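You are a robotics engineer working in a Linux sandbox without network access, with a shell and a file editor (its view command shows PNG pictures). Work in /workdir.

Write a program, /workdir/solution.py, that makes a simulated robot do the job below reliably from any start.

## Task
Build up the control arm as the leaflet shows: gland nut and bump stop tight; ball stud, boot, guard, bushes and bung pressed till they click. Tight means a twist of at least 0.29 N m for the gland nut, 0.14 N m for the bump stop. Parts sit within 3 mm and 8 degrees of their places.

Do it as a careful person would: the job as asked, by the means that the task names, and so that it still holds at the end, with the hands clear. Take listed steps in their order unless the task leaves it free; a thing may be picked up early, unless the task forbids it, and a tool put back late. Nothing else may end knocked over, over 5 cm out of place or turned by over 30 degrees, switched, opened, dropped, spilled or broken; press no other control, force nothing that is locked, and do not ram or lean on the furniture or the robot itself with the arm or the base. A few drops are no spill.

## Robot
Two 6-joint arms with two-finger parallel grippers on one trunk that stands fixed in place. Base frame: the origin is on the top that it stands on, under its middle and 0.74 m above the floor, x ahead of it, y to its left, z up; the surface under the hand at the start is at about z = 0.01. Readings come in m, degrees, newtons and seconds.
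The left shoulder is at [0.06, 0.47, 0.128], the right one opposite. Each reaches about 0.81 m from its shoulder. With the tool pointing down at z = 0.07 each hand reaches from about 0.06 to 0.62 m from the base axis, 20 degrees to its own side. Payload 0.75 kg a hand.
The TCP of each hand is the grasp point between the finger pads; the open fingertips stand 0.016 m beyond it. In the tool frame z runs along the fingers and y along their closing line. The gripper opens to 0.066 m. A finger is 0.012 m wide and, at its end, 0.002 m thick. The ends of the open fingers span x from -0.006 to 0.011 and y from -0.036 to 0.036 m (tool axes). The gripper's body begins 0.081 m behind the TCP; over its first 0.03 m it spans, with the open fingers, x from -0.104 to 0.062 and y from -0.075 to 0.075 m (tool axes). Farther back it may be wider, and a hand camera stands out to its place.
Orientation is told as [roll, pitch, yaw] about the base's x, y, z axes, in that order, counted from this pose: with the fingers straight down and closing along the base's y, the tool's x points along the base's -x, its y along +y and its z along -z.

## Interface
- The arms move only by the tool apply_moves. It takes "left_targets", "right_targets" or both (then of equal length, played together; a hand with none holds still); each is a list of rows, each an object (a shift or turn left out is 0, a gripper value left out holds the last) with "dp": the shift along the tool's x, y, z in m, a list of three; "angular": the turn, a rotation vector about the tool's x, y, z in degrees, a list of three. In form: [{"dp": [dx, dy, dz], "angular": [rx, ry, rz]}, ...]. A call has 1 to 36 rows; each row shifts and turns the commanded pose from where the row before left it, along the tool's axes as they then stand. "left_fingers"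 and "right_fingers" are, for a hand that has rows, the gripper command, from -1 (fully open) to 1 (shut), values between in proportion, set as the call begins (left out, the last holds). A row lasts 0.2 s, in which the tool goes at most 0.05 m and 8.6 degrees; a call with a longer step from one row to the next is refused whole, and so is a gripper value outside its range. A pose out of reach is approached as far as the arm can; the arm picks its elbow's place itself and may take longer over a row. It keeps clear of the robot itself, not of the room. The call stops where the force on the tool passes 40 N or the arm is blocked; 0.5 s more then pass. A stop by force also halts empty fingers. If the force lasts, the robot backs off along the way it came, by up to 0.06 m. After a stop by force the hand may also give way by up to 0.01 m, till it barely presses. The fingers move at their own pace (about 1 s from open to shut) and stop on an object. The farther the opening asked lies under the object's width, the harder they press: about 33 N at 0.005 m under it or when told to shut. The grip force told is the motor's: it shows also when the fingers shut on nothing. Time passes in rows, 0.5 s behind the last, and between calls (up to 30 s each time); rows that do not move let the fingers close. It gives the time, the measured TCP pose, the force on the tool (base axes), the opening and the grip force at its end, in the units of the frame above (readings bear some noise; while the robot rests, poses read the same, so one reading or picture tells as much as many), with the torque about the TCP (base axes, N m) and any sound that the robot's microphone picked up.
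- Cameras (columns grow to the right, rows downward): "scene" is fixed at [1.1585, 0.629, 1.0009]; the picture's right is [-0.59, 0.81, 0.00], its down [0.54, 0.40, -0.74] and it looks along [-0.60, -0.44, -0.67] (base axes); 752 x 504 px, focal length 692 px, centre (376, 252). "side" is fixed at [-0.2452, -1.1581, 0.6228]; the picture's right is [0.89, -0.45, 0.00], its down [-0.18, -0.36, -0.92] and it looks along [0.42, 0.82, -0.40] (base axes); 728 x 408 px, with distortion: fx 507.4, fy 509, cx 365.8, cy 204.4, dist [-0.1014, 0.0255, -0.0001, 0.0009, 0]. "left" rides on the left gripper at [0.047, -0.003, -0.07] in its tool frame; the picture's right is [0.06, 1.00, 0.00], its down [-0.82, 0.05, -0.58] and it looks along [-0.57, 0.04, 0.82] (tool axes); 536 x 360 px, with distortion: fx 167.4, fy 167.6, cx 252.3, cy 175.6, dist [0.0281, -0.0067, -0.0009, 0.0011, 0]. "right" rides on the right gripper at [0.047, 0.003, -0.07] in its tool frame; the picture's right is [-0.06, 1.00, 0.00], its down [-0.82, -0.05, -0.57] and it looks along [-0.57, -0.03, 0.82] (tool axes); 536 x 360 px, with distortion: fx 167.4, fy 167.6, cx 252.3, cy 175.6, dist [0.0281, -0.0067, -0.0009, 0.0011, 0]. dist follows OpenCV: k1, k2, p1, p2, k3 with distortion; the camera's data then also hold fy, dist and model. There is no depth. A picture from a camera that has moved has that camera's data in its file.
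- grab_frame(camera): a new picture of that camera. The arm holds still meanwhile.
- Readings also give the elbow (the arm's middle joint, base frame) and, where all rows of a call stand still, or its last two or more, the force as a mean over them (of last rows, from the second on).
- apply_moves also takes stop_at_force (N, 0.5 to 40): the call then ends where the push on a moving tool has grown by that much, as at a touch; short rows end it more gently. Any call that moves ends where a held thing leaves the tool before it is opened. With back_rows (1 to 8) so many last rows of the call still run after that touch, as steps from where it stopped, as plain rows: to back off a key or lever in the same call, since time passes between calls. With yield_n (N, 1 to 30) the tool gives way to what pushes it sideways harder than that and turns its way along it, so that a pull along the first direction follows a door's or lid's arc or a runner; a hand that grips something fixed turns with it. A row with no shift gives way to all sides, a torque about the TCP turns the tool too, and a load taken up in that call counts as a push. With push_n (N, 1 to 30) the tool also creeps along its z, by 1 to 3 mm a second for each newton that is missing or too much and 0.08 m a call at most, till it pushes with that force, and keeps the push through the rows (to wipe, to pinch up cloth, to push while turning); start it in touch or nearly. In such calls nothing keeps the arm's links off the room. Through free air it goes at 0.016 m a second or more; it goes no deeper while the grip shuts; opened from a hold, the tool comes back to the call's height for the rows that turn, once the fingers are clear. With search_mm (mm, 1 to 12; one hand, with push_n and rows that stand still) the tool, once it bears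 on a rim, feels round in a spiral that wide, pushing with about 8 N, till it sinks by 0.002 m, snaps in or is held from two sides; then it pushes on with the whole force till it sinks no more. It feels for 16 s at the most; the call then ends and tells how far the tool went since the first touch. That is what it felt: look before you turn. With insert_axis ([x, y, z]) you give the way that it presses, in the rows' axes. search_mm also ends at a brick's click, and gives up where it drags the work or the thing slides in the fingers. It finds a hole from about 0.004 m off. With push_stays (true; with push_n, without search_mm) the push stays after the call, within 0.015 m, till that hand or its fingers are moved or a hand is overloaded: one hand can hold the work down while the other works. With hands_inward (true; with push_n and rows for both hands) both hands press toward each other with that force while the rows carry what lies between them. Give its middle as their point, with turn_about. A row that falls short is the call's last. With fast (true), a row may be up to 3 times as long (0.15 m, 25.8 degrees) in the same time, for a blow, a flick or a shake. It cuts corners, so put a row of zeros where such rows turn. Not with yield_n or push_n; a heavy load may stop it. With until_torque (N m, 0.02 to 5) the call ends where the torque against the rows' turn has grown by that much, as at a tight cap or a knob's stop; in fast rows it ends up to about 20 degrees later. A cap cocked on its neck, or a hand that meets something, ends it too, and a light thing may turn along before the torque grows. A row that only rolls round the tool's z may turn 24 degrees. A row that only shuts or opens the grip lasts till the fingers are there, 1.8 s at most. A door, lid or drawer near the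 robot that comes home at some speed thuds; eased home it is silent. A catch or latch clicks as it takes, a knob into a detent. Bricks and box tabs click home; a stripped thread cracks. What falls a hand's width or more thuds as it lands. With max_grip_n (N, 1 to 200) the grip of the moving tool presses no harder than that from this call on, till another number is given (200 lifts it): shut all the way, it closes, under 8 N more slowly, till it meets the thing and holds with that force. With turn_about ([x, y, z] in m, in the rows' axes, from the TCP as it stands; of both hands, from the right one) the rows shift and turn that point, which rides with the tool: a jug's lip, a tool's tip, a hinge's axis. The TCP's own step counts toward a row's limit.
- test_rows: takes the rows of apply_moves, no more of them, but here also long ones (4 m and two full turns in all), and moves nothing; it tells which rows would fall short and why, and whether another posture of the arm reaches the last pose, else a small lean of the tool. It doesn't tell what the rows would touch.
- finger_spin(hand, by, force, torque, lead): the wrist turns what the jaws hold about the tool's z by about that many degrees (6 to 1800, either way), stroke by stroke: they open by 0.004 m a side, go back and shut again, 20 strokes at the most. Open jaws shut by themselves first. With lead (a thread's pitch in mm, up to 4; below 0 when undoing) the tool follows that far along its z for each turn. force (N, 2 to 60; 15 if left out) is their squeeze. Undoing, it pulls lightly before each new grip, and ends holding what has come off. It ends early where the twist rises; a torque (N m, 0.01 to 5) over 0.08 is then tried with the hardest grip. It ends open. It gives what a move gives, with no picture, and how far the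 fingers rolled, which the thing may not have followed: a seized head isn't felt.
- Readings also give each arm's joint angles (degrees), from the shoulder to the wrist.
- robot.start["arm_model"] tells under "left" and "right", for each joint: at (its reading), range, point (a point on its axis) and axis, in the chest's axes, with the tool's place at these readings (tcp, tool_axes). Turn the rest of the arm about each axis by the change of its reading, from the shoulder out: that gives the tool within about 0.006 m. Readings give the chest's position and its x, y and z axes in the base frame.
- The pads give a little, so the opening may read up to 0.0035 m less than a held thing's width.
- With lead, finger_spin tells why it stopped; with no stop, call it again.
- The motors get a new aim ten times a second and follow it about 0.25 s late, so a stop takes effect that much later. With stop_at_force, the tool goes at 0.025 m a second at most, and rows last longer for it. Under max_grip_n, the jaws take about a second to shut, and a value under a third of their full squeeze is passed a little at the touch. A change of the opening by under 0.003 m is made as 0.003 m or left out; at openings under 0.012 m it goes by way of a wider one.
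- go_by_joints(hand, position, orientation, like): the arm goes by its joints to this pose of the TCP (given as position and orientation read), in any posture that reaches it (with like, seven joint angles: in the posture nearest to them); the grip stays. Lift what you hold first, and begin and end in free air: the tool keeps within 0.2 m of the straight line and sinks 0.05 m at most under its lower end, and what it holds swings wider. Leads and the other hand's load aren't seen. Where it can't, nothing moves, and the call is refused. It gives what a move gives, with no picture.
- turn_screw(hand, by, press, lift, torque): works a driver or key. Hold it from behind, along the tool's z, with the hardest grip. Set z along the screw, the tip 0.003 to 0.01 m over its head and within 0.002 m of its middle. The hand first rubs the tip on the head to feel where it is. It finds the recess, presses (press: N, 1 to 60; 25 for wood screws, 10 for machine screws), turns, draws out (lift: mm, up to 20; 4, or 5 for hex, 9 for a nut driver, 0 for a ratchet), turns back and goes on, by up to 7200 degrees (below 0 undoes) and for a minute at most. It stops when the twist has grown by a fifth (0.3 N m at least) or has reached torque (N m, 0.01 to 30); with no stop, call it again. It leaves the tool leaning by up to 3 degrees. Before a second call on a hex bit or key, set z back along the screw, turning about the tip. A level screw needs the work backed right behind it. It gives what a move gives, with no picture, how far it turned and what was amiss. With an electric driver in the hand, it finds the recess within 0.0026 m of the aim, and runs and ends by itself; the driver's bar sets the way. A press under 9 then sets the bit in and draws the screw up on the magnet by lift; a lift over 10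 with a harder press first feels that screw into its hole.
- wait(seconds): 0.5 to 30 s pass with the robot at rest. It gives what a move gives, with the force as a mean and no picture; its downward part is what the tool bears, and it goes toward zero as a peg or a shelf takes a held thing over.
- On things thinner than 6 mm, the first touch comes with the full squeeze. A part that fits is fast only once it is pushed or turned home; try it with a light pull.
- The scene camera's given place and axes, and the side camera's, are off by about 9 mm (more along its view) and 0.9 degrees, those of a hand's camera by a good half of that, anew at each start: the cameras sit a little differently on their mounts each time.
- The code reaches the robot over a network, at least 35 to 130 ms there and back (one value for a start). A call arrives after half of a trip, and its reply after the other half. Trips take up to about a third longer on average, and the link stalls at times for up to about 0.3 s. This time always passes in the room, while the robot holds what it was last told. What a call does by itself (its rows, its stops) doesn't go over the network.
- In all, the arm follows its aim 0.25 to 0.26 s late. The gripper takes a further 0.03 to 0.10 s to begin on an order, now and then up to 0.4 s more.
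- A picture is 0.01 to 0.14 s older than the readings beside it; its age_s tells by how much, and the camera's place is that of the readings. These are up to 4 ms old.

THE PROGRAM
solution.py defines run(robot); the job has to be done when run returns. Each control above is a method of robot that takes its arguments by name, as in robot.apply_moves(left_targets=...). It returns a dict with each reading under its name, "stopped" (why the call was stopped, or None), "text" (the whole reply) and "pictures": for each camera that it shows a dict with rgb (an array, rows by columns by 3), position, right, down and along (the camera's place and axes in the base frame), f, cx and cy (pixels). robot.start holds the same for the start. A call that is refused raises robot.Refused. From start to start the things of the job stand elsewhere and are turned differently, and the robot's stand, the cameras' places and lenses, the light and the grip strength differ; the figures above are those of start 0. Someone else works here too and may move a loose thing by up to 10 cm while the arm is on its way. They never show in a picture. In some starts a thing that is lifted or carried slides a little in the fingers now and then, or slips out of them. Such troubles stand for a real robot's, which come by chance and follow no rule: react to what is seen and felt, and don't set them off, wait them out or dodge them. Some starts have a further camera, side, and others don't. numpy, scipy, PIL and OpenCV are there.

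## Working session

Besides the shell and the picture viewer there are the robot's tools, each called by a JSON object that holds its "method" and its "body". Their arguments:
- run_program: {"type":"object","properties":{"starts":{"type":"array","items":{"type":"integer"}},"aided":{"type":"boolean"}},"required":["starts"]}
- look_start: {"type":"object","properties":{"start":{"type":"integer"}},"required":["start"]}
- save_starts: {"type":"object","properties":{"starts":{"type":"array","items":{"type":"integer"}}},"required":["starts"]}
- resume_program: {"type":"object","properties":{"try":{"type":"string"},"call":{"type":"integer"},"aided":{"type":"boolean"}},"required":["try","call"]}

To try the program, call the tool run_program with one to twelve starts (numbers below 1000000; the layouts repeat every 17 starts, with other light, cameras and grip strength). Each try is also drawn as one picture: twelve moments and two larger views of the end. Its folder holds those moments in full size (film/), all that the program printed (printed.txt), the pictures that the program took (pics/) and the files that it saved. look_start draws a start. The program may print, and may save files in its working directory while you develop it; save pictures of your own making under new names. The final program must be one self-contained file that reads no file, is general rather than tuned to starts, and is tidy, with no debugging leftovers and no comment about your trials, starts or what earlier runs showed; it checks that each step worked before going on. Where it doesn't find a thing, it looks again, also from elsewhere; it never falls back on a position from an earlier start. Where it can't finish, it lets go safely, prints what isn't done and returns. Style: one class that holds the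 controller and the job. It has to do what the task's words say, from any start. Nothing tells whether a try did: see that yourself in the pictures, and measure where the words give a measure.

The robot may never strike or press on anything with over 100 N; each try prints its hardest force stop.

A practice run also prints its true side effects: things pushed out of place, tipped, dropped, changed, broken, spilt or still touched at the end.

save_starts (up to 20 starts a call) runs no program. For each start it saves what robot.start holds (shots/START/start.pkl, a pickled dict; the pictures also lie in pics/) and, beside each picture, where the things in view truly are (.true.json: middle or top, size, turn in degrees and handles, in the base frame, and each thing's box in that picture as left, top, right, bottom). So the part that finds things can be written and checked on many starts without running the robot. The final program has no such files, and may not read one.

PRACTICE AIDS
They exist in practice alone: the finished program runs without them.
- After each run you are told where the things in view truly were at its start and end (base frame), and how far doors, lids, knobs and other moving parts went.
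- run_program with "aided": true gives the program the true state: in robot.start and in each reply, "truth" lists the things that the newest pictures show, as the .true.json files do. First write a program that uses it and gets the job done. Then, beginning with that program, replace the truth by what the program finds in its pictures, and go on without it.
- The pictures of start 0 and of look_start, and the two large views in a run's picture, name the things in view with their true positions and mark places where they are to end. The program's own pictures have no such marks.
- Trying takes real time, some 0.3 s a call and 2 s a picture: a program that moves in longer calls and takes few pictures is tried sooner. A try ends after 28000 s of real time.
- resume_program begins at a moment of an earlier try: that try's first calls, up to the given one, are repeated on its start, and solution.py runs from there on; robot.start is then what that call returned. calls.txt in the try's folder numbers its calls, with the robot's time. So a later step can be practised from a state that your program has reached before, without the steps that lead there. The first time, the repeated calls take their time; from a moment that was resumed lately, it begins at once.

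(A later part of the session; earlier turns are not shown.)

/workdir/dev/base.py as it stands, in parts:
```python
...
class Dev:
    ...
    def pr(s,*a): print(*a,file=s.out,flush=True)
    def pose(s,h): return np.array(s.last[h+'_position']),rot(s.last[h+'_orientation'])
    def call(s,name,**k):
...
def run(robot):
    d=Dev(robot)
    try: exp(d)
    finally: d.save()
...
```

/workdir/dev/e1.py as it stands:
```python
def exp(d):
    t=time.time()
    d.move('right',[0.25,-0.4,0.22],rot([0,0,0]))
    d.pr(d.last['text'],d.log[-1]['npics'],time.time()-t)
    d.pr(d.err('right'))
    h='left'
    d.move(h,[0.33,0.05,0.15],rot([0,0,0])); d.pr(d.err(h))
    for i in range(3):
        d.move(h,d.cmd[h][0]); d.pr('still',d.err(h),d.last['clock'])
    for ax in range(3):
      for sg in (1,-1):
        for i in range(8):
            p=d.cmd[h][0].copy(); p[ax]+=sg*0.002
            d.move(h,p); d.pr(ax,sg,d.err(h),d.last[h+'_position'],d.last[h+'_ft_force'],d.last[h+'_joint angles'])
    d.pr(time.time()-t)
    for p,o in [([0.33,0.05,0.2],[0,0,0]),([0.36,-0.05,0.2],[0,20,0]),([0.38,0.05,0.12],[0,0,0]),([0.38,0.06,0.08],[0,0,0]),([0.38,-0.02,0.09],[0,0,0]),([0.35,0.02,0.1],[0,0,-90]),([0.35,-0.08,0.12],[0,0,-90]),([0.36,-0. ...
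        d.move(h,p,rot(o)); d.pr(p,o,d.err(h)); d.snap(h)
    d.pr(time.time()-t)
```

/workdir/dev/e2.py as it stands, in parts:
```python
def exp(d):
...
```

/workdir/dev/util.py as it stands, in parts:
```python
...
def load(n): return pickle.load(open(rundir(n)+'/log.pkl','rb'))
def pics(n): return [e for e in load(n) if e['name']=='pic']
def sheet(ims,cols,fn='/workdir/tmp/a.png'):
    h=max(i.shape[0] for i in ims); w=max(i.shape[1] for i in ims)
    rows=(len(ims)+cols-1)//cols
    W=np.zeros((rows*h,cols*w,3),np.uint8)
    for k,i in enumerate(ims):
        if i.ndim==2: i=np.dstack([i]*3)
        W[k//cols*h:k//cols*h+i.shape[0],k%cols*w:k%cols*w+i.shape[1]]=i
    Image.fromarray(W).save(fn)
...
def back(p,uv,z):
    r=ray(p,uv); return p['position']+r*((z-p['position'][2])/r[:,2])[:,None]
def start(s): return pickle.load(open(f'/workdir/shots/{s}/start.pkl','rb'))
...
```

View /workdir/tmp/a.png

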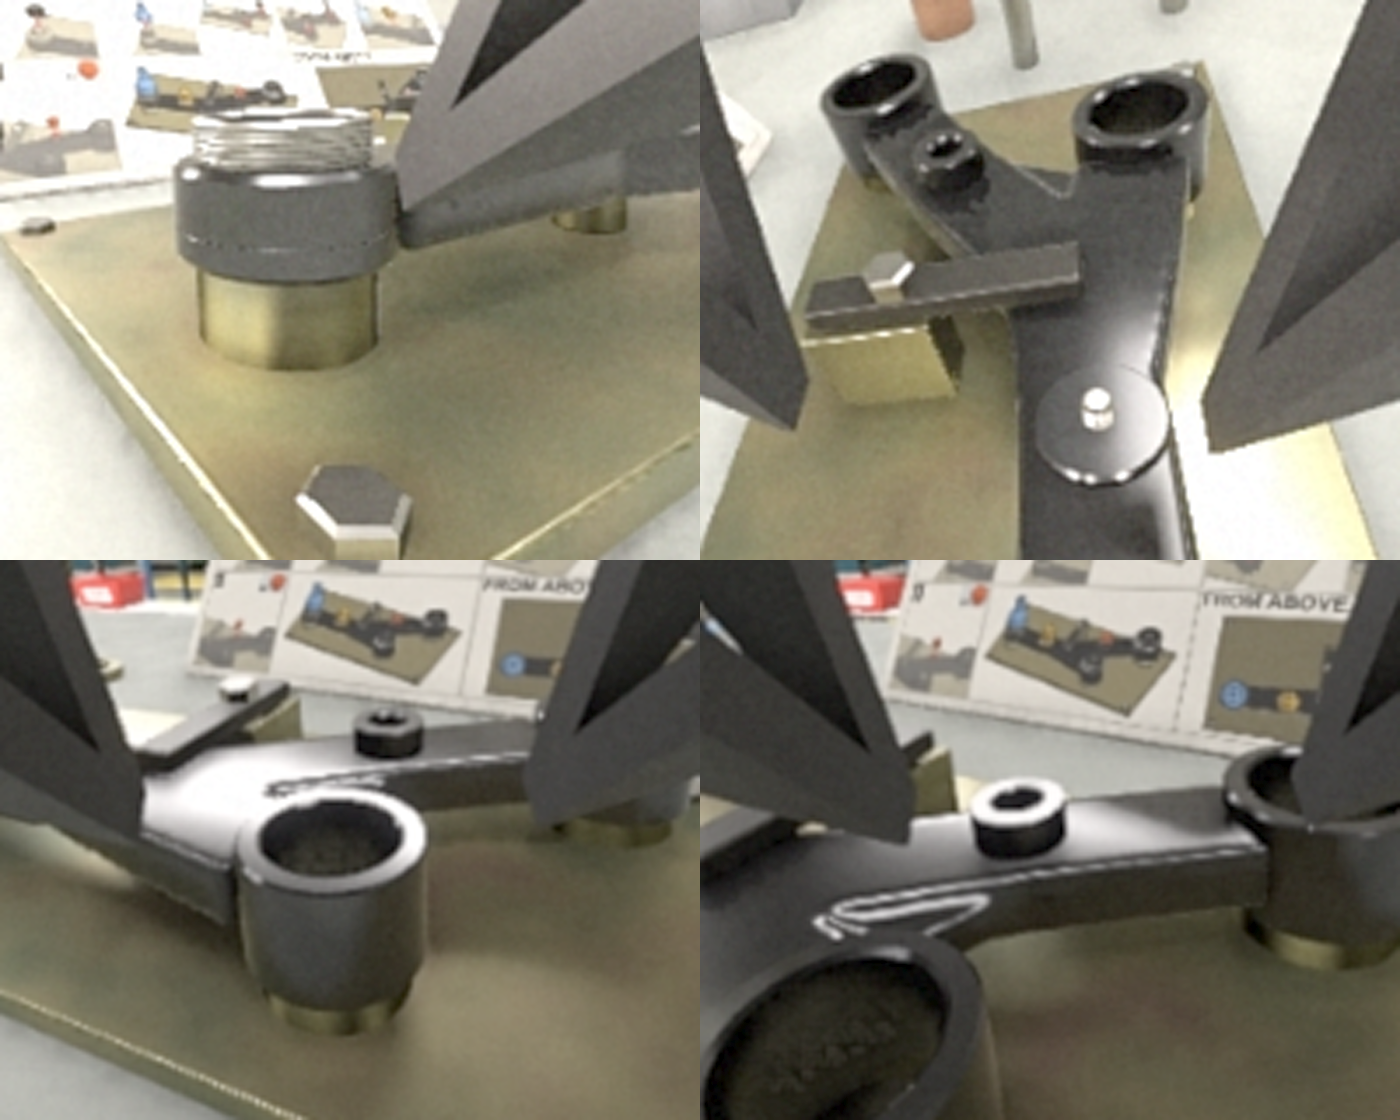

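```bash
cd /workdir/dev; cat > geo.py <<'EOF'
import numpy as np, cv2
from types import SimpleNamespace as NS
from scipy.spatial.transform import Rotation as Rot
def expm(v): return cv2.Rodrigues(np.asarray(v,float))[0]
def logm(R): return Rot.from_matrix(R).as_rotvec()
def se3(R=np.eye(3),p=(0,0,0)):
    T=np.eye(4); T[:3,:3]=R; T[:3,3]=p; return T
def inv(T): return se3(T[:3,:3].T,-T[:3,:3].T@T[:3,3])
def tw(x): return se3(expm(x[3:6]),x[:3])
def untw(T): return np.r_[T[:3,3],logm(T[:3,:3])]
def app(T,X): return X@T[:3,:3].T+T[:3,3]
R0=np.diag([-1.,1,-1])
def rot(o): return Rot.from_euler('xyz',o,degrees=True).as_matrix()@R0
def mkview(p):
    R=np.stack([p['right'],p['down'],p['along']],1); u,_,v=np.linalg.svd(R)
    rgb=p['rgb'].astype(np.float32)
    M=np.array([[.33,.34,.33],[.9,-.9,0],[-.6,-.6,1.2]],np.float32)
    return NS(T=se3(u@v,p['position']),f=np.array([p['f'],p.get('fy',p['f'])]),c=np.array([p['cx'],p['cy']])+CO,dist=np.array(p.get('dist',np.zeros(5))),rgb=p['rgb'],img=rgb@M.T)
CO=-0.5
def pix(v,P):
    z=np.maximum(P[...,2],1e-3); x=P[...,0]/z; y=P[...,1]/z
    r2=np.minimum(x*x+y*y,4.5); k1,k2,p1,p2,k3=v.dist
    g=1+r2*(k1+r2*(k2+r2*k3))
    return np.stack([x*g+2*p1*x*y+p2*(r2+2*x*x),y*g+p1*(r2+2*y*y)+2*p2*x*y],-1)*v.f+v.c
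def sample(img,uv):
    uv=uv.astype(np.float32); return cv2.remap(img,uv[...,0],uv[...,1],cv2.INTER_LINEAR,borderMode=cv2.BORDER_REPLICATE)
def normals(v,P,Tn):
    uv=pix(v,P); t=pix(v,P+1e-4*Tn)-uv; t/=np.linalg.norm(t,axis=1,keepdims=True)+1e-12
    return uv,np.c_[t[:,1],-t[:,0]]
def edges(v,uv,n,reach):
    s=np.arange(-reach-1,reach+1.01,0.5); t=np.c_[-n[:,1],n[:,0]]
    line=uv[:,None]+s[None,:,None]*n[:,None]
    prof=sum(sample(v.img,line+k*t[:,None]) for k in(-1,0,1))/3
    d=prof[:,3:]-prof[:,:-3]; so=(s[3:]+s[:-3])/2
    g=np.linalg.norm(d,axis=2)
    peak=np.zeros_like(g); peak[:,1:-1]=(g[:,1:-1]>=g[:,:-2])&(g[:,1:-1]>g[:,2:])
    rel=g/(30+(prof[:,3:,0]+prof[:,:-3,0])/2)
    sc=peak*rel/(rel+0.25)*np.exp(-0.5*(so/(0.8*reach))**2)
    k=np.clip(sc.argmax(1),1,g.shape[1]-2); i=np.arange(len(uv))
    a,b,c=g[i,k-1],g[i,k],g[i,k+1]
    off=so[k]+0.5*np.clip(0.5*(a-c)/np.minimum(a-2*b+c,-1e-6),-.5,.5)
    st=rel[i,k]*peak[i,k]
    return off,st**2/(st**2+0.12**2),d[i,k,0]/(b+1e-6)
def cyl_edges(c,eye,n=40):
    x,y,r,z0,z1,ri=c; a=np.arange(n)*2*np.pi/n
    u=np.c_[np.cos(a),np.sin(a),0*a]; t=np.c_[-u[:,1],u[:,0],0*a]; C=np.array([x,y,0]); Z=np.array([0,0,1.])
    front=((eye-C-r*u)*u).sum(1)>0
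    X=[C+r*u+z1*Z,C+r*u+z0*Z,C+ri*u+z1*Z]; T=[t,t,t]; W=[np.where(front,0.3,1),front*1.,np.full(n,0.5*(ri>1e-3))]
    e=(eye-C)[:2]; b=np.arctan2(e[1],e[0]); h=np.arccos(min(1,r/np.linalg.norm(e)))
    m=6
    for sg in(-1,1):
        X.append(C+r*np.array([np.cos(b+sg*h),np.sin(b+sg*h),0])+np.outer(z0+(z1-z0)*(np.arange(m)+.5)/m,Z)); T.append(np.tile(Z,(m,1))); W.append(np.full(m,min(1,(z1-z0)/0.02)*(h>0.6)))
    return np.vstack(X),np.vstack(T),np.concatenate(W)
def prism_edges(p,eye):
    V,z0,z1,ns=p; V=np.array(V); X=[];T=[];W=[]
    for a,b,n in zip(V,np.roll(V,-1,0),ns):
        if n==0: continue
        t=(b-a)/np.linalg.norm(b-a); front=(eye[:2]-a)@[t[1],-t[0]]>0
        P=a+np.outer((np.arange(n)+.5)/n,b-a)
        for z,w in((z1,0. if front else 1.),(z0,front*1.)):
            X.append(np.c_[P,np.full(n,z)]); T.append(np.tile(np.r_[t,0],(n,1))); W.append(np.full(n,w))
    return np.vstack(X),np.vstack(T),np.concatenate(W)
def hidden(X,eye,cyls,prisms,owner,m=0.001):
    D=eye-X; hid=np.zeros(len(X),bool)
    for k,s in enumerate(cyls+prisms):
        z0,z1=(s[3],s[4]) if k<len(cyls) else (s[1],s[2])
        ta=(z0+0.0005-X[:,2])/D[:,2]; tb=(z1-0.0005-X[:,2])/D[:,2]
        lo=np.maximum(np.minimum(ta,tb),0); hi=np.minimum(np.maximum(ta,tb),1)
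        if k<len(cyls):
            o=X[:,:2]-s[:2]; a=(D[:,:2]**2).sum(1)+1e-12; b=(o*D[:,:2]).sum(1); q=b*b-a*((o*o).sum(1)-(s[2]+m)**2)
            w=np.sqrt(np.maximum(q,0)); lo=np.maximum(lo,(-b-w)/a); hi=np.minimum(hi,(-b+w)/a)
        else:
            V=np.array(s[0]); E=np.roll(V,-1,0)-V; N=np.c_[E[:,1],-E[:,0]]/np.linalg.norm(E,axis=1)[:,None]
            den=D[:,:2]@N.T+1e-12; t=((V*N).sum(1)+m-X[:,:2]@N.T)/den
            lo=np.maximum(lo,np.where(den<0,t,0).max(1)); hi=np.minimum(hi,np.where(den>0,t,1).min(1))
        hid|=(hi>lo)&(owner!=k)
    return hid
EOF
cat > fixfit.py <<'EOF'
from geo import *
from util import *
D0=dict(hx=110,hy=200,t=8,bx=95,by=185,br=7.5,bz=13,
 Hx=-40,Hy=159,Hr=25,H0=30,H1=54,Nr=21,N1=64,Ni=18,Pr=20,
 Sx=-57,Sy=-83,Sr=25,S0=22,S1=60,Si=19,SP=18,
 Lx=69,Ly=-156,Lr=29,L0=22,L1=60,Li=23,LP=22,
 Bx=-43,By=54,Br=20,B1=54,Tr=4,T1=62,
 Ux=20,Uy=-98,Ur=12,U1=58,Ui=6,A0=32,A1=51,
 a1=-58,a2=-62,a3=-22,a4=-20,a5=-80,a6=-63,
 b1=-20,b2=-20,b3=20,b4=20,
 c0=-30,c1=60,c2=-15,c3=-5,cw=8,C1=59)
def model(D):
    d=NS(**{k:v/1000 for k,v in D.items()})
    cyls=[(d.Hx,d.Hy,d.Hr,d.H0,d.H1,0),(d.Hx,d.Hy,d.Nr,d.H1,d.N1,d.Ni),(d.Hx,d.Hy,d.Pr,d.t,d.H0,0),
      (d.Sx,d.Sy,d.Sr,d.S0,d.S1,d.Si),(d.Sx,d.Sy,d.SP,d.t,d.S0,0),(d.Lx,d.Ly,d.Lr,d.L0,d.L1,d.Li),(d.Lx,d.Ly,d.LP,d.t,d.L0,0),
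      (d.Bx,d.By,d.Br,d.A1,d.B1,0),(d.Bx,d.By,d.Tr,d.B1,d.T1,0),(d.Ux,d.Uy,d.Ur,d.A1,d.U1,d.Ui)]
    cyls+=[(a*d.bx,b*d.by,d.br,d.t,d.bz,0) for a in(-1,1) for b in(-1,1)]
    pr=[([(-d.hx,-d.hy),(d.hx,-d.hy),(d.hx,d.hy),(-d.hx,d.hy)],0,d.t,(40,70,40,70)),
        ([(d.a1,.135),(d.a2,.045),(d.a4,.0),(d.a3,.135)],d.A0,d.A1,(20,0,25,0)),
        ([(d.a6,.04),(d.a5,-.06),(-.02,-.06),(-.025,.04)],d.A0,d.A1,(20,0,0,0))]
    a=np.array([-0.012,-0.060]); b=np.array([0.05,-0.133]); u=(b-a)/np.linalg.norm(b-a); n=np.array([-u[1],u[0]])
    pr.append(([a+u*.04+n*d.b1,b+n*d.b2,b+n*d.b3,a+n*d.b4],d.A0,d.A1,(12,0,20,0)))
    a=np.array([d.c0,d.c2]); b=np.array([d.c1,d.c3]); u=(b-a)/np.linalg.norm(b-a); n=np.array([-u[1],u[0]])*d.cw
    pr.append(([a-n,b-n,b+n,a+n],d.A1,d.C1,(16,3,16,3)))
    return [np.array(c) for c in cyls],pr
NC=[40,40,20,40,16,40,16,30,10,24,8,8,8,8]
def pts(D,eye,vis=True):
    cy,pr=model(D)
    E=[cyl_edges(c,eye,n) for c,n in zip(cy,NC)]+[prism_edges(p,eye) for p in pr]
    X,T,W=[np.concatenate(a) for a in zip(*E)]
    if vis:
        own=np.concatenate([np.full(len(e[0]),k) for k,e in enumerate(E)])
        W=W*~hidden(X,eye,cy,pr,own)
        W[(own>=10)&(own<14)]*=0.3
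    return X,T,W
def fingermask(entries):
    A=np.stack([e['pic']['rgb'].mean(2)/np.percentile(e['pic']['rgb'][:120].mean(2),80) for e in entries])
    m=(np.percentile(A,85,axis=0)<0.5).astype(np.uint8); m[250:]=1; m[215:,:120]=1; m[215:,380:]=1
    return cv2.dilate(m,np.ones((9,9),np.uint8))
def free(v,uv):
    i=np.round(uv).astype(int); ok=(i[:,0]>3)&(i[:,0]<v.img.shape[1]-4)&(i[:,1]>3)&(i[:,1]<v.img.shape[0]-4)
    ok[ok]=v.mask[i[ok,1],i[ok,0]]==0; return ok
def draw(v,C,D,sc=2):
    X,T,W=pts(D,C[:3,3]); P=app(inv(C),X); uv=pix(v,P); ok=(W>0)&free(v,uv)&(P[:,2]>0.02)
    im=cv2.resize((255*(v.rgb/255.)**0.75).astype(np.uint8),None,fx=sc,fy=sc,interpolation=cv2.INTER_CUBIC)
    for p in uv[ok]: cv2.circle(im,tuple(np.round(((p+.5)*sc-.5)*8).astype(int)),8,(255,0,0),-1,cv2.LINE_AA,3)
    return im[::-1,::-1]
def coarse(v,C,D):
    X,T,W=pts(D,C[:3,3]); X,T,W=X[W>0.6],T[W>0.6],W[W>0.6]
    im=cv2.GaussianBlur(v.img,(0,0),1.2); gx=cv2.Sobel(im,-1,1,0)/8; gy=cv2.Sobel(im,-1,0,1)/8
    G=[]
    for k in range(12):
        a=k*np.pi/12; al=np.linalg.norm(gx*np.cos(a)+gy*np.sin(a),axis=2); ac=np.linalg.norm(-gx*np.sin(a)+gy*np.cos(a),axis=2)
        g=np.maximum(al-2*ac,0)/(30+im[...,0]); g=(g/(g+0.03)).astype(np.float32)
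        g=cv2.GaussianBlur(cv2.dilate(g,np.ones((3,3))),(0,0),1.5); g[v.mask>0]=0.25
        G.append(np.pad(g,40,constant_values=0.25))
    G=np.array(G); best=(-1,)
    sh=np.stack(np.meshgrid(np.arange(-30,31,2),np.arange(-30,31,2)),-1).reshape(-1,2)
    for yaw in np.radians(np.arange(-8,8.1,2)):
      for dz in(-.016,-.008,0,.008,.016):
        Ck=se3(expm([0,0,yaw])@C[:3,:3],C[:3,3]+[0,0,dz]); Ci=inv(Ck); P=app(Ci,X)
        uv,n=normals(v,P,T@Ci[:3,:3].T); ok=free(v,uv)&(P[:,2]>0.02)
        b=np.round(np.arctan2(n[ok,1],n[ok,0])/(np.pi/12)).astype(int)%12; i=np.round(uv[ok]).astype(int)+40
        s=G[b[None],i[None,:,1]+sh[:,1,None],i[None,:,0]+sh[:,0,None]].mean(1)
        if s.max()>best[0]: best=(s.max(),Ck,X[ok],uv[ok]+sh[s.argmax()])
    from scipy.optimize import least_squares
    _,Ck,Xk,uv=best
    x=least_squares(lambda x:np.r_[(pix(v,app(inv(Ck@tw(x)),Xk))-uv).ravel()/20,x[:3]/0.01,x[3:]/0.05],np.zeros(6)).x
    return Ck@tw(x),best[0]
def match(v,C,D,reach):
    X,T,W=pts(D,C[:3,3]); Ci=inv(C); P=app(Ci,X); uv,n=normals(v,P,T@Ci[:3,:3].T)
    idx=np.flatnonzero((W>0)&free(v,uv)&(P[:,2]>0.02))
    off,w,pol=edges(v,uv[idx],n[idx],reach)
    return idx,X[idx],uv[idx],n[idx],off,w*W[idx],pol
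def posejac(v,C,X,uv,n): return np.stack([((pix(v,app(inv(C@tw(e*1e-5)),X))-uv)*n).sum(1)/1e-5 for e in np.eye(6)],1)
def track(v,C,D,reaches=(8,6,5,4,3,3,2,2)):
    for r in reaches:
        idx,X,uv,n,off,w,pol=match(v,C,D,r); J=posejac(v,C,X,uv,n); x=np.zeros(6)
        for _ in range(4):
            ww=w/(1+((off-J@x)/(r/4))**2)
            x=np.linalg.solve(J.T@(J*ww[:,None])+np.diag([1e5]*3+[3e3]*3),J.T@(ww*off))
        C=C@tw(x)
    return C,(w*(abs(off-J@x)<0.7)).sum()/w.sum()
def bundle(views,D,reach,fixed=()):
    keys=[k for k in D if k not in fixed]; nk=len(keys); N=nk+2+7*len(views); H=np.zeros((N,N)); g=np.zeros(N); rows=[]
    for v in views:
        idx,X,uv,n,off,w,pol=match(v,v.C,D,reach); Ci=inv(v.C)
        Jm=np.stack([((pix(v,app(Ci,pts({**D,k:D[k]+.01},v.C[:3,3],False)[0][idx]))-uv)*n).sum(1)/.01 for k in keys],1)
        rows.append((np.c_[Jm,n*0,posejac(v,v.C,X,uv,n),pol],off,w))
    x=np.zeros(N)
    for it in range(5):
        H[:]=np.diag(np.r_[np.full(nk,0.3),1,1,np.tile([1e4]*3+[3e2]*3+[10],len(views))]); g[:]=0; rs=[]
        for i,(J,off,w) in enumerate(rows):
            ii=np.r_[np.arange(nk+2),nk+2+7*i+np.arange(7)]; r=off-J@x[ii]; ww=w/(1+(r/(reach/5))**2)
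            H[np.ix_(ii,ii)]+=J.T@(J*ww[:,None]); g[ii]+=J.T@(ww*off); views[i].q=(w*(abs(r)<0.7)).sum()/w.sum()
        x=np.linalg.solve(H,g)
    for i,v in enumerate(views): v.C=v.C@tw(x[nk+2+7*i:][:6]); v.bias=x[nk+2+7*i+6]
    return {**D,**{k:D[k]+x[j] for j,k in enumerate(keys)}}
def getviews(run,tags=('fix',)):
    P=pics(run); V=[]
    for h in('left','right'):
        E=[e for e in P if e['cam']==h]
        if not E: continue
        m=fingermask(E)
        for e in E:
            if e['tag'] in tags:
                v=mkview(e['pic']); v.mask=m; v.h=h; v.run=run; v.tag=e['tag']; s=e['state']; v.q7=np.radians(s[h+'_joint angles']); v.tool=se3(rot(s[h+'_orientation']),s[h+'_position']); v.force=s[h+'_ft_force']; v.torque=s[h+'_ft_torque']; V.append(v)
    return V
if __name__=='__main__':
    F=se3(expm([0,0,np.radians(-2)]),[0.355,-0.108,0])
    V=getviews((4,17))+getviews((4,0))
    for v in V:
        C,s=coarse(v,inv(F)@v.T,D0); v.C,v.q=track(v,C,D0,(8,8,6,6))
    pickle.dump(V,open('/workdir/tmp/V.pkl','wb'))
    sheet([draw(v,v.C,D0,1)[100:,40:500] for v in [V[i] for i in (0,3,4,6,10,13,14,16,18,20,22,24)]],3)
EOF
time python3 fixfit.py
```

```text
real	0m39.513s
user	0m37.604s
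sys	0m1.135s
```

View /workdir/tmp/a.png

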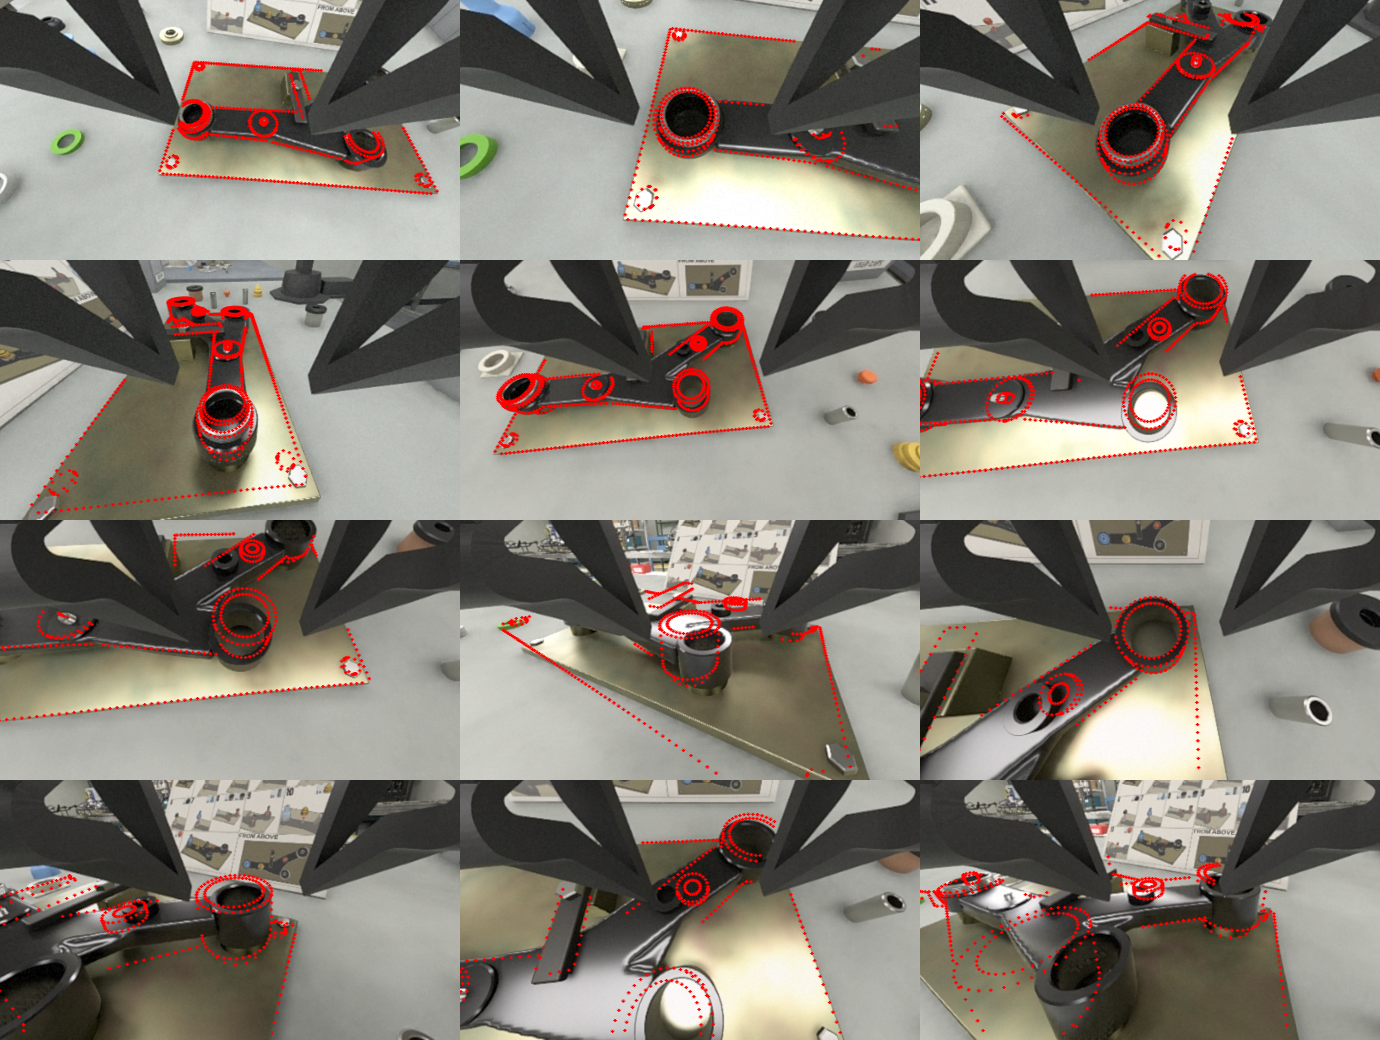

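```bash
cd /workdir/dev; cat > ba1.py <<'EOF'
from fixfit import *
V=pickle.load(open('/workdir/tmp/V.pkl','rb'))
F=se3(expm([0,0,np.radians(-2)]),[0.355,-0.108,0])
D={**D0,'Sx':-67,'Sy':-82,'Ux':8,'Uy':-84,'bx':96,'by':186,'c2':-11,'c3':-1,'c0':-32,'Bx':-41}
far=[V[i+k] for k in(0,30) for i in(0,1,2,3,10,11,12,13)]
for r in(6,5,5,4,4,3,3): D=bundle(far,D,r,('hy',))
print({k:round(float(x),1) for k,x in D.items()},[round(v.q,2) for v in far])
for rep in range(2):
  for v in V:
    c=[track(v,v.C,D)]
    if c[0][1]<0.7: c.append(track(v,coarse(v,inv(F)@v.T,D)[0],D,(12,12,10,8,6,5,4,3,3,2,2)))
    v.C,v.q=max(c,key=lambda a:a[1])
  G=[v for v in V if v.q>0.55]
  for r in(5,4,4,3,3,2): D=bundle(G,D,r,('hy',))
  print(len(G),{k:round(float(x),1) for k,x in D.items()},np.round([v.q for v in V],2))
pickle.dump((V,D),open('/workdir/tmp/V2.pkl','wb'))
sheet([draw(v,v.C,D,1)[100:,40:500] for v in [V[i] for i in (0,3,4,6,10,13,14,16,18,20,22,24)]],3)
EOF
time python3 ba1.py | sed 's/np.float64//g'
```

```text
{'hx': 106.8, 'hy': 200.0, 't': 9.0, 'bx': 94.3, 'by': 187.3, 'br': 6.1, 'bz': 13.0, 'Hx': -39.6, 'Hy': 158.2, 'Hr': 24.3, 'H0': 25.9, 'H1': 49.7, 'Nr': 19.5, 'N1': 60.6, 'Ni': 18.3, 'Pr': 19.9, 'Sx': -63.3, 'Sy': -80.1, 'Sr': 26.3, 'S0': 19.5, 'S1': 55.2, 'Si': 19.7, 'SP': 22.2, 'Lx': 62.7, 'Ly': -150.8, 'Lr': 29.7, 'L0': 20.2, 'L1': 56.3, 'Li': 29.8, 'LP': 23.5, 'Bx': -39.7, 'By': 60.8, 'Br': 18.6, 'B1': 52.2, 'Tr': 4.3, 'T1': 56.7, 'Ux': 10.9, 'Uy': -82.4, 'Ur': 9.4, 'U1': 49.7, 'Ui': 9.3, 'A0': 45.1, 'A1': 49.9, 'a1': -57.5, 'a2': -57.5, 'a3': -21.7, 'a4': -17.6, 'a5': -79.6, 'a6': -57.4, 'b1': -8.6, 'b2': -17.5, 'b3': 20.3, 'b4': 34.9, 'c0': -36.0, 'c1': 62.1, 'c2': -1.0, 'c3': -0.0, 'cw': 8.2, 'C1': 48.5} [(0.77), (0.74), (0.72), (0.71), (0.78), (0.75), (0.72), (0.76),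 (0.78), (0.76), (0.7), (0.5), (0.78), (0.7), (0.68), (0.72)]
55 {'hx': 106.8, 'hy': 200.0, 't': 2.3, 'bx': 93.8, 'by': 187.0, 'br': 6.2, 'bz': 6.9, 'Hx': -37.8, 'Hy': 156.0, 'Hr': 26.6, 'H0': 23.9, 'H1': 43.2, 'Nr': 18.2, 'N1': 55.2, 'Ni': 18.2, 'Pr': 21.7, 'Sx': -62.8, 'Sy': -80.2, 'Sr': 26.5, 'S0': 14.6, 'S1': 49.5, 'Si': 19.4, 'SP': 22.6, 'Lx': 63.0, 'Ly': -150.5, 'Lr': 30.4, 'L0': 14.4, 'L1': 49.2, 'Li': 30.4, 'LP': 19.1, 'Bx': -39.5, 'By': 60.4, 'Br': 18.1, 'B1': 46.6, 'Tr': 3.9, 'T1': 52.9, 'Ux': 10.0, 'Uy': -82.8, 'Ur': 9.1, 'U1': 44.8, 'Ui': 9.5, 'A0': 40.5, 'A1': 43.3, 'a1': -56.7, 'a2': -56.9, 'a3': -20.8, 'a4': -17.2, 'a5': -78.9, 'a6': -56.8, 'b1': -8.2, 'b2': -17.0, 'b3': 20.6, 'b4': 35.9, 'c0': -36.1, 'c1': 60.8, 'c2': -1.5, 'c3': -1.1, 'cw': 6.9, 'C1': 45.5} [0.79 0.8  0.82 0.83 0.71 0.77 0.63 0.78 0.54 0.63 0.86 0.77 0.76 0.76 0.79 0.76 0.52 0.7  0.84 0.85 0.59 0.77 0.79 0.81 0.53 0.76 0.82 0.81 0.48 0.8  0.79 0.81 0.8
 0.77 0.75 0.58 0.7  0.63 0.5  0.75 0.84 0.73 0.76 0.75 0.73 0.78 0.48 0.71 0.71 0.77 0.53 0.72 0.73 0.77 0.53 0.71 0.78 0.81 0.54 0.75]
55 {'hx': 106.9, 'hy': 200.0, 't': 1.3, 'bx': 93.8, 'by': 186.7, 'br': 6.5, 'bz': 5.8, 'Hx': -37.7, 'Hy': 155.8, 'Hr': 26.7, 'H0': 23.3, 'H1': 42.8, 'Nr': 18.1, 'N1': 54.4, 'Ni': 18.2, 'Pr': 21.8, 'Sx': -62.7, 'Sy': -80.1, 'Sr': 26.5, 'S0': 13.7, 'S1': 48.7, 'Si': 19.4, 'SP': 22.6, 'Lx': 63.0, 'Ly': -150.4, 'Lr': 30.3, 'L0': 13.4, 'L1': 48.4, 'Li': 30.4, 'LP': 16.4, 'Bx': -39.5, 'By': 60.4, 'Br': 17.9, 'B1': 45.6, 'Tr': 3.8, 'T1': 52.6, 'Ux': 9.7, 'Uy': -82.8, 'Ur': 9.0, 'U1': 44.5, 'Ui': 9.5, 'A0': 39.9, 'A1': 42.0, 'a1': -56.9, 'a2': -57.0, 'a3': -20.6, 'a4': -16.9, 'a5': -79.0, 'a6': -56.9, 'b1': -8.3, 'b2': -17.1, 'b3': 21.0, 'b4': 36.3, 'c0': -37.0, 'c1': 60.8, 'c2': -2.1, 'c3': -1.6, 'cw': 5.9, 'C1':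 45.9} [0.81 0.79 0.83 0.85 0.75 0.79 0.7  0.77 0.76 0.72 0.86 0.78 0.75 0.81 0.79 0.78 0.58 0.68 0.83 0.87 0.64 0.79 0.77 0.84 0.55 0.79 0.81 0.78 0.51 0.8  0.81 0.79 0.79
 0.76 0.77 0.71 0.71 0.77 0.5  0.74 0.83 0.74 0.76 0.79 0.79 0.8  0.61 0.71 0.65 0.79 0.52 0.74 0.69 0.79 0.54 0.73 0.79 0.8  0.55 0.78]
real	4m8.399s
user	4m5.185s
sys	0m1.808s
```

View /workdir/tmp/a.png

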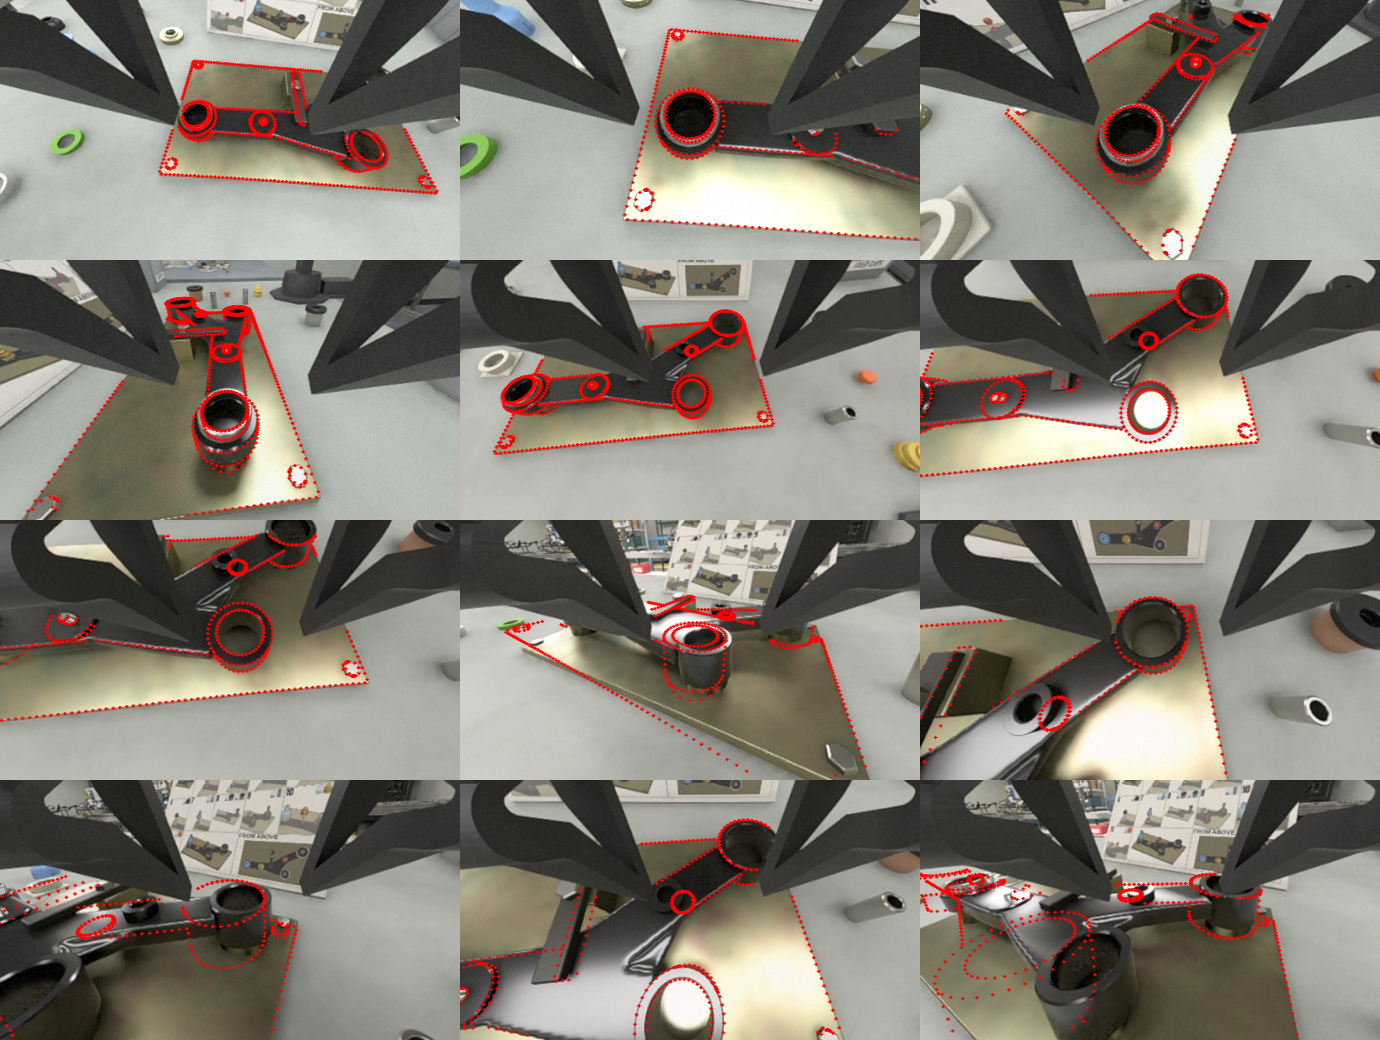

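```bash
cd /workdir/dev; cat > kin.py <<'EOF'
from geo import *
SH={'left':np.array([0.06,0.47,0.128]),'right':np.array([0.06,-0.47,0.128])}
def q6(h,q7):
    q=np.delete(q7,2); return q*(np.array([-1,1,1,-1,1,-1]) if h=='left' else 1)
EX,EY,EZ=np.eye(3)
def chain(h,q):
    R=np.eye(3); p=SH[h].copy(); A=[];P=[]
    for ax,l,a in zip((EZ,EY,EY,EZ,EY,EZ),([0,0,0],[.05955,0,.3],[0,0,.2],[0,0,.1],[0,0,.1048],[0,0,.095]),q):
        A.append(R@ax); P.append(p); R=R@expm(ax*a); p=p+R@l
    return np.array(A),np.array(P),se3(R,p)
def gravity(A,P,T):
    C=[(P[1]+P[2])/2,(P[2]+P[3])/2,(P[3]+P[4])/2,(P[4]+P[5])/2,P[5]-0.02*T[:3,0]]; m=[0.8,0.5,0.4,0.2,0.6]
    return np.array([sum(m[k]*A[j]@np.cross(C[k]-P[j],[0,0,-9.8]) for k in range(5) if k+1>=j) for j in range(6)])
EOF
cat > kf1.py <<'EOF'
from fixfit import *
from kin import *
from scipy.optimize import least_squares
V,D=pickle.load(open('/workdir/tmp/V2.pkl','rb'))
for v in V:
    v.A,v.P,v.Tk=chain(v.h,q6(v.h,v.q7)); v.g=gravity(v.A,v.P,v.Tk)
print(np.abs([untw(inv(v.Tk)@v.tool) for v in V]).max(0))
F=se3(expm([0,0,np.radians(-2)]),[0.355,-0.108,0.007])
for v in V:
    if v.q>0.68:
        Tt=F@v.C@inv(v.T)@v.tool
        print(v.run[1],v.h[0],np.round(np.degrees(q6(v.h,v.q7))),np.round((Tt[:3,3]-v.tool[:3,3])*1000,1),np.round(np.degrees(logm(Tt[:3,:3]@v.tool[:3,:3].T)),1),np.round(np.degrees(logm(v.tool[:3,:3].T@Tt[:3,:3])),1))
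def pred(v,dq,m):
    return chain(v.h,q6(v.h,v.q7)+dq)[2]@inv(v.Tk)@v.T@tw(m)
for run in((4,17),(4,0)):
  for h in('left','right'):
    G=[v for v in V if v.run==run and v.h==h and v.q>0.68]
    def res(x):
        Fx=F@tw([x[0],x[1],0,0,0,x[2]]); out=[]
        for v in G:
            C=v.C.copy(); C[:3,3]*=1+x[3]
            out.append(untw(inv(pred(v,x[4:10]+np.r_[0,x[16:21]]*v.g,x[10:16]))@Fx@C)*np.r_[[1000]*3,[57.3*3]*3])
        return np.r_[np.ravel(out),x/np.r_[.02,.02,.05,.03,[.05]*6,[.004]*3,[.008]*3,.005,.005,.02,.02,.02]]
    r=least_squares(res,np.zeros(21),loss='soft_l1',f_scale=2); x=r.x
    print(run,h,'F',x[:4],'dq',np.degrees(x[4:10]).round(1),'m',(x[10:13]*1000).round(1),np.degrees(x[13:16]).round(1),'sag',np.degrees(x[16:]).round(2),'res',np.median(abs(r.fun[:-21].reshape(-1,6)),0).round(1))
EOF
python3 kf1.py | awk 'NR<27 || NR>50'
```

```text
[0.0005 0.0005 0.0006 0.0022 0.0027 0.0029]
17 l [-65.  38.  34.  -0. 107. -64.] [-13.1  -6.7  -4.5] [-3.7  0.3 -2.5] [3.7 0.3 2.5]
17 l [-63.  13.  76.   3.  82. -13.] [-13.7 -15.   -0.8] [-3.7  0.4 -2.3] [ 3.  -2.6  1.8]
17 l [-53.  17.  73.  -6.  82.  37.] [-18.5 -18.3  -0.7] [-3.6 -0.3 -1.9] [ 0.1 -3.6  2. ]
17 l [-56.  32.  66.  -4.  84. -55.] [-10.1  -8.7  -6.4] [-3.6 -0.5 -1.9] [ 3.5 -0.5  2.1]
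17 l [-58.  25.  78.  -0.  73.   2.] [-14.6 -18.   -3.3] [-3.2 -0.  -1.8] [ 1.7 -2.8  1.6]
17 l [-70.   8. 110.  35.  40. -63.] [-13.9 -13.2   3. ] [-3.1  1.1 -2.7] [ 4.2 -0.6  0.4]
17 l [-49.  14.  93. -18.  61.  58.] [-17.1 -18.3   2.2] [-3.1 -0.6 -1.1] [-0.7 -3.   1.4]
17 l [-64.  47.  38.   0.  90.  -3.] [-20.1 -16.9  -2.7] [-3.7  0.3 -2.3] [ 2.3 -3.1  2.1]
17 l [-75.  25.  86.  32.  49. -62.] [-17.5 -13.    2.9] [-3.1  1.2 -3. ] [ 4.4 -0.6  0.7]
17 l [-57.  30.  67. -14.  68.  47.] [-22.8 -19.1   2.5] [-3.4 -0.1 -1.5] [-0.1 -3.4  1.6]
17 r [50. -3. 96.  0. 87. 50.] [-22.    1.6   6.3] [ 0.2  0.8 -3.4] [-0.2  0.8  3.4]
17 r [ 42. -19. 112.   1.  77.  -8.] [-25.6   0.2   6.5] [ 1.1  0.7 -3.4] [-0.7 -0.4  3.6]
17 r [ 30.  -9. 106.   9.  78. -62.] [-25.   -4.3   6.6] [ 1.5  0.7 -3.4] [-0.  -1.5  3.5]
17 r [39. 15. 88.  9. 88. 37.] [-19.5  -0.3   6.6] [ 0.2  0.6 -3.4] [-1.1  0.6  3.2]
17 r [ 47.   9. 103.   4.  72.  46.] [-20.8   1.2   6.2] [ 0.1  0.7 -3.7] [-0.5  0.7  3.7]
17 r [ 49.   2. 110.   1.  64. -11.] [-22.8  -0.8   5.6] [ 1.   0.6 -3.7] [-0.8 -0.5  3.8]
17 r [ 36.  -5. 119.  21.  60. -74.] [-21.5  -3.4   6.6] [ 1.3  1.1 -3.7] [ 0.4 -1.5  3.8]
17 r [28. 18. 90.  3. 77. 27.] [-22.5  -4.5   5.3] [ 1.1  0.2 -3.3] [-1.4  0.2  3.1]
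17 r [ 28.  11.  98.   3.  67. -33.] [-24.3  -5.9   5. ] [ 1.4  0.2 -3.6] [-0.6 -1.2  3.6]
17 r [ 15.   9. 100.  22.  70. -92.] [-23.7  -9.2   5.2] [ 1.7  0.4 -3.7] [ 1.2 -1.8  3.5]
17 r [38. 16. 92.  3. 76. 37.] [-20.4  -1.4   5.8] [ 0.2  0.6 -3.6] [-0.5  0.6  3.6]
17 r [ 39.  10. 101.   2.  66. -22.] [-22.1  -3.8   5.3] [ 1.3  0.7 -3.7] [-1.  -0.8  3.8]
17 r [ 26.   5. 106.  22.  65. -82.] [-22.3  -6.5   5.6] [ 1.6  0.6 -3.6] [ 1.  -1.7  3.5]
17 r [56. 32. 67.  4. 85. 55.] [-15.9   0.4   6. ] [ 0.1  0.7 -3.5] [-0.4  0.7  3.4]
17 r [58. 25. 78.  0. 74. -2.] [-18.1  -2.2   5.4] [ 0.9  0.6 -3.7] [-0.7 -0.5  3.8]
0 r [ 49.  15.  92.  17.  62. -58.] [-9.4 -9.   7.9] [ 0.7  1.6 -4.3] [ 0.1 -1.   4.5]
(4, 17) left F [ 0.0116 -0.0107  0.0047 -0.0018] dq [-1.4  0.5 -0.9 -1.6 -2.4  0.5] m [-0.7  3.8 11.5] [-0.1 -0.3 -0.2] sag [-0.02  0.02 -0.08 -0.47  0.  ] res [0.4 0.5 0.3 0.3 0.3 0.1]
(4, 17) right F [ 0.0166  0.0061  0.0356 -0.0039] dq [-0.5  0.6 -0.3  1.4  0.7  0.7] m [ 2.7  0.3 -3.7] [-0.5 -0.3 -0.2] sag [-0.03 -0.11  0.02 -0.17 -0.  ] res [0.5 0.3 0.3 0.2 0.4 0.3]
(4, 0) left F [ 0.0094 -0.008   0.0077 -0.0091] dq [-1.5  0.6 -0.5 -1.6 -2.   0.5] m [-0.4 -7.4  2.8] [0.4 0.  0. ] sag [-0.07 -0.1  -0.52 -0.45  0.  ] res [0.5 1.1 0.4 0.3 0.5 0.6]
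(4, 0) right F [ 0.0152  0.0047  0.0332 -0.0039] dq [-0.4  0.3 -0.2  1.4  0.7  1.8] m [-3.3 -0.7 -9.4] [-0.1 -0.5 -0.2] sag [-0.01 -0.1   0.19 -0.26 -0.01] res [0.4 0.4 0.2 0.3 0.5 0.3]
```

```bash
cd /workdir/dev; cat > kf2.py <<'EOF'
from fixfit import *
from kin import *
from scipy.optimize import least_squares
V,D=pickle.load(open('/workdir/tmp/V2.pkl','rb'))
for v in V:
    v.A,v.P,v.Tk=chain(v.h,q6(v.h,v.q7)); v.g=gravity(v.A,v.P,v.Tk); v.C[2,3]+=0.0067
F=se3(expm([0,0,np.radians(-2)]),[0.365,-0.108,0.0])
def pred(v,dq,m): return chain(v.h,q6(v.h,v.q7)+dq)[2]@inv(v.Tk)@v.T@tw(m)
for run in((4,17),(4,0)):
  for h in('left','right'):
    G=[v for v in V if v.run==run and v.h==h and v.q>0.68]
    def res(x):
        Fx=F@tw([x[0],x[1],0,0,0,x[2]])
        out=[untw(inv(pred(v,x[4:10]+np.r_[0,x[16:21]]*v.g,x[10:16]))@Fx@v.C)*np.r_[[1000]*3,[57.3*3]*3] for v in G]
        return np.r_[np.ravel(out),x/np.r_[.02,.02,.05,.03,[.05]*6,[.004]*3,[.008]*3,.005,.005,.02,.02,.02]]
    x=least_squares(res,np.zeros(21),loss='soft_l1',f_scale=2).x
    for v in V:
        if v.run==run and v.h==h: v.C=inv(F@tw([x[0],x[1],0,0,0,x[2]]))@pred(v,x[4:10]+np.r_[0,x[16:21]]*v.g,x[10:16])
pickle.dump(V,open('/workdir/tmp/V3.pkl','wb'))
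s=4
ys,xs=np.meshgrid(np.arange(205,-205,-1/s),np.arange(115,-115,-1/s))
X=np.stack([xs,ys,0*xs+51],-1)/1000
acc=np.zeros(xs.shape+(3,));ws=np.zeros(xs.shape)
for v in V:
    P=app(inv(v.C),X); uv=pix(v,P); w=(sample(np.pad(v.mask[1:-1,1:-1],1,constant_values=1).astype(np.float32),uv)<0.01)*(P[...,2]>0.03)/np.linalg.norm(P,axis=-1)**2
    acc+=w[...,None]*(sample(v.rgb,uv)/255.)**0.6; ws+=w
im=(255*acc/(ws[...,None]+1e-9)).astype(np.uint8)
for x in range(-100,101,20):
    cv2.putText(im,str(x),(0,(115-x)*s),0,.45,(255,0,0))
    for y in range(-200,201,20):
        cv2.drawMarker(im,((205-y)*s,(115-x)*s),(0,255,255),0,5)
        if x==100: cv2.putText(im,str(y),((205-y)*s-10,15),0,.45,(255,0,0))
sheet([im],1)
EOF
time python3 kf2.py
```

```text
real	0m25.305s
user	0m22.865s
sys	0m2.036s
```

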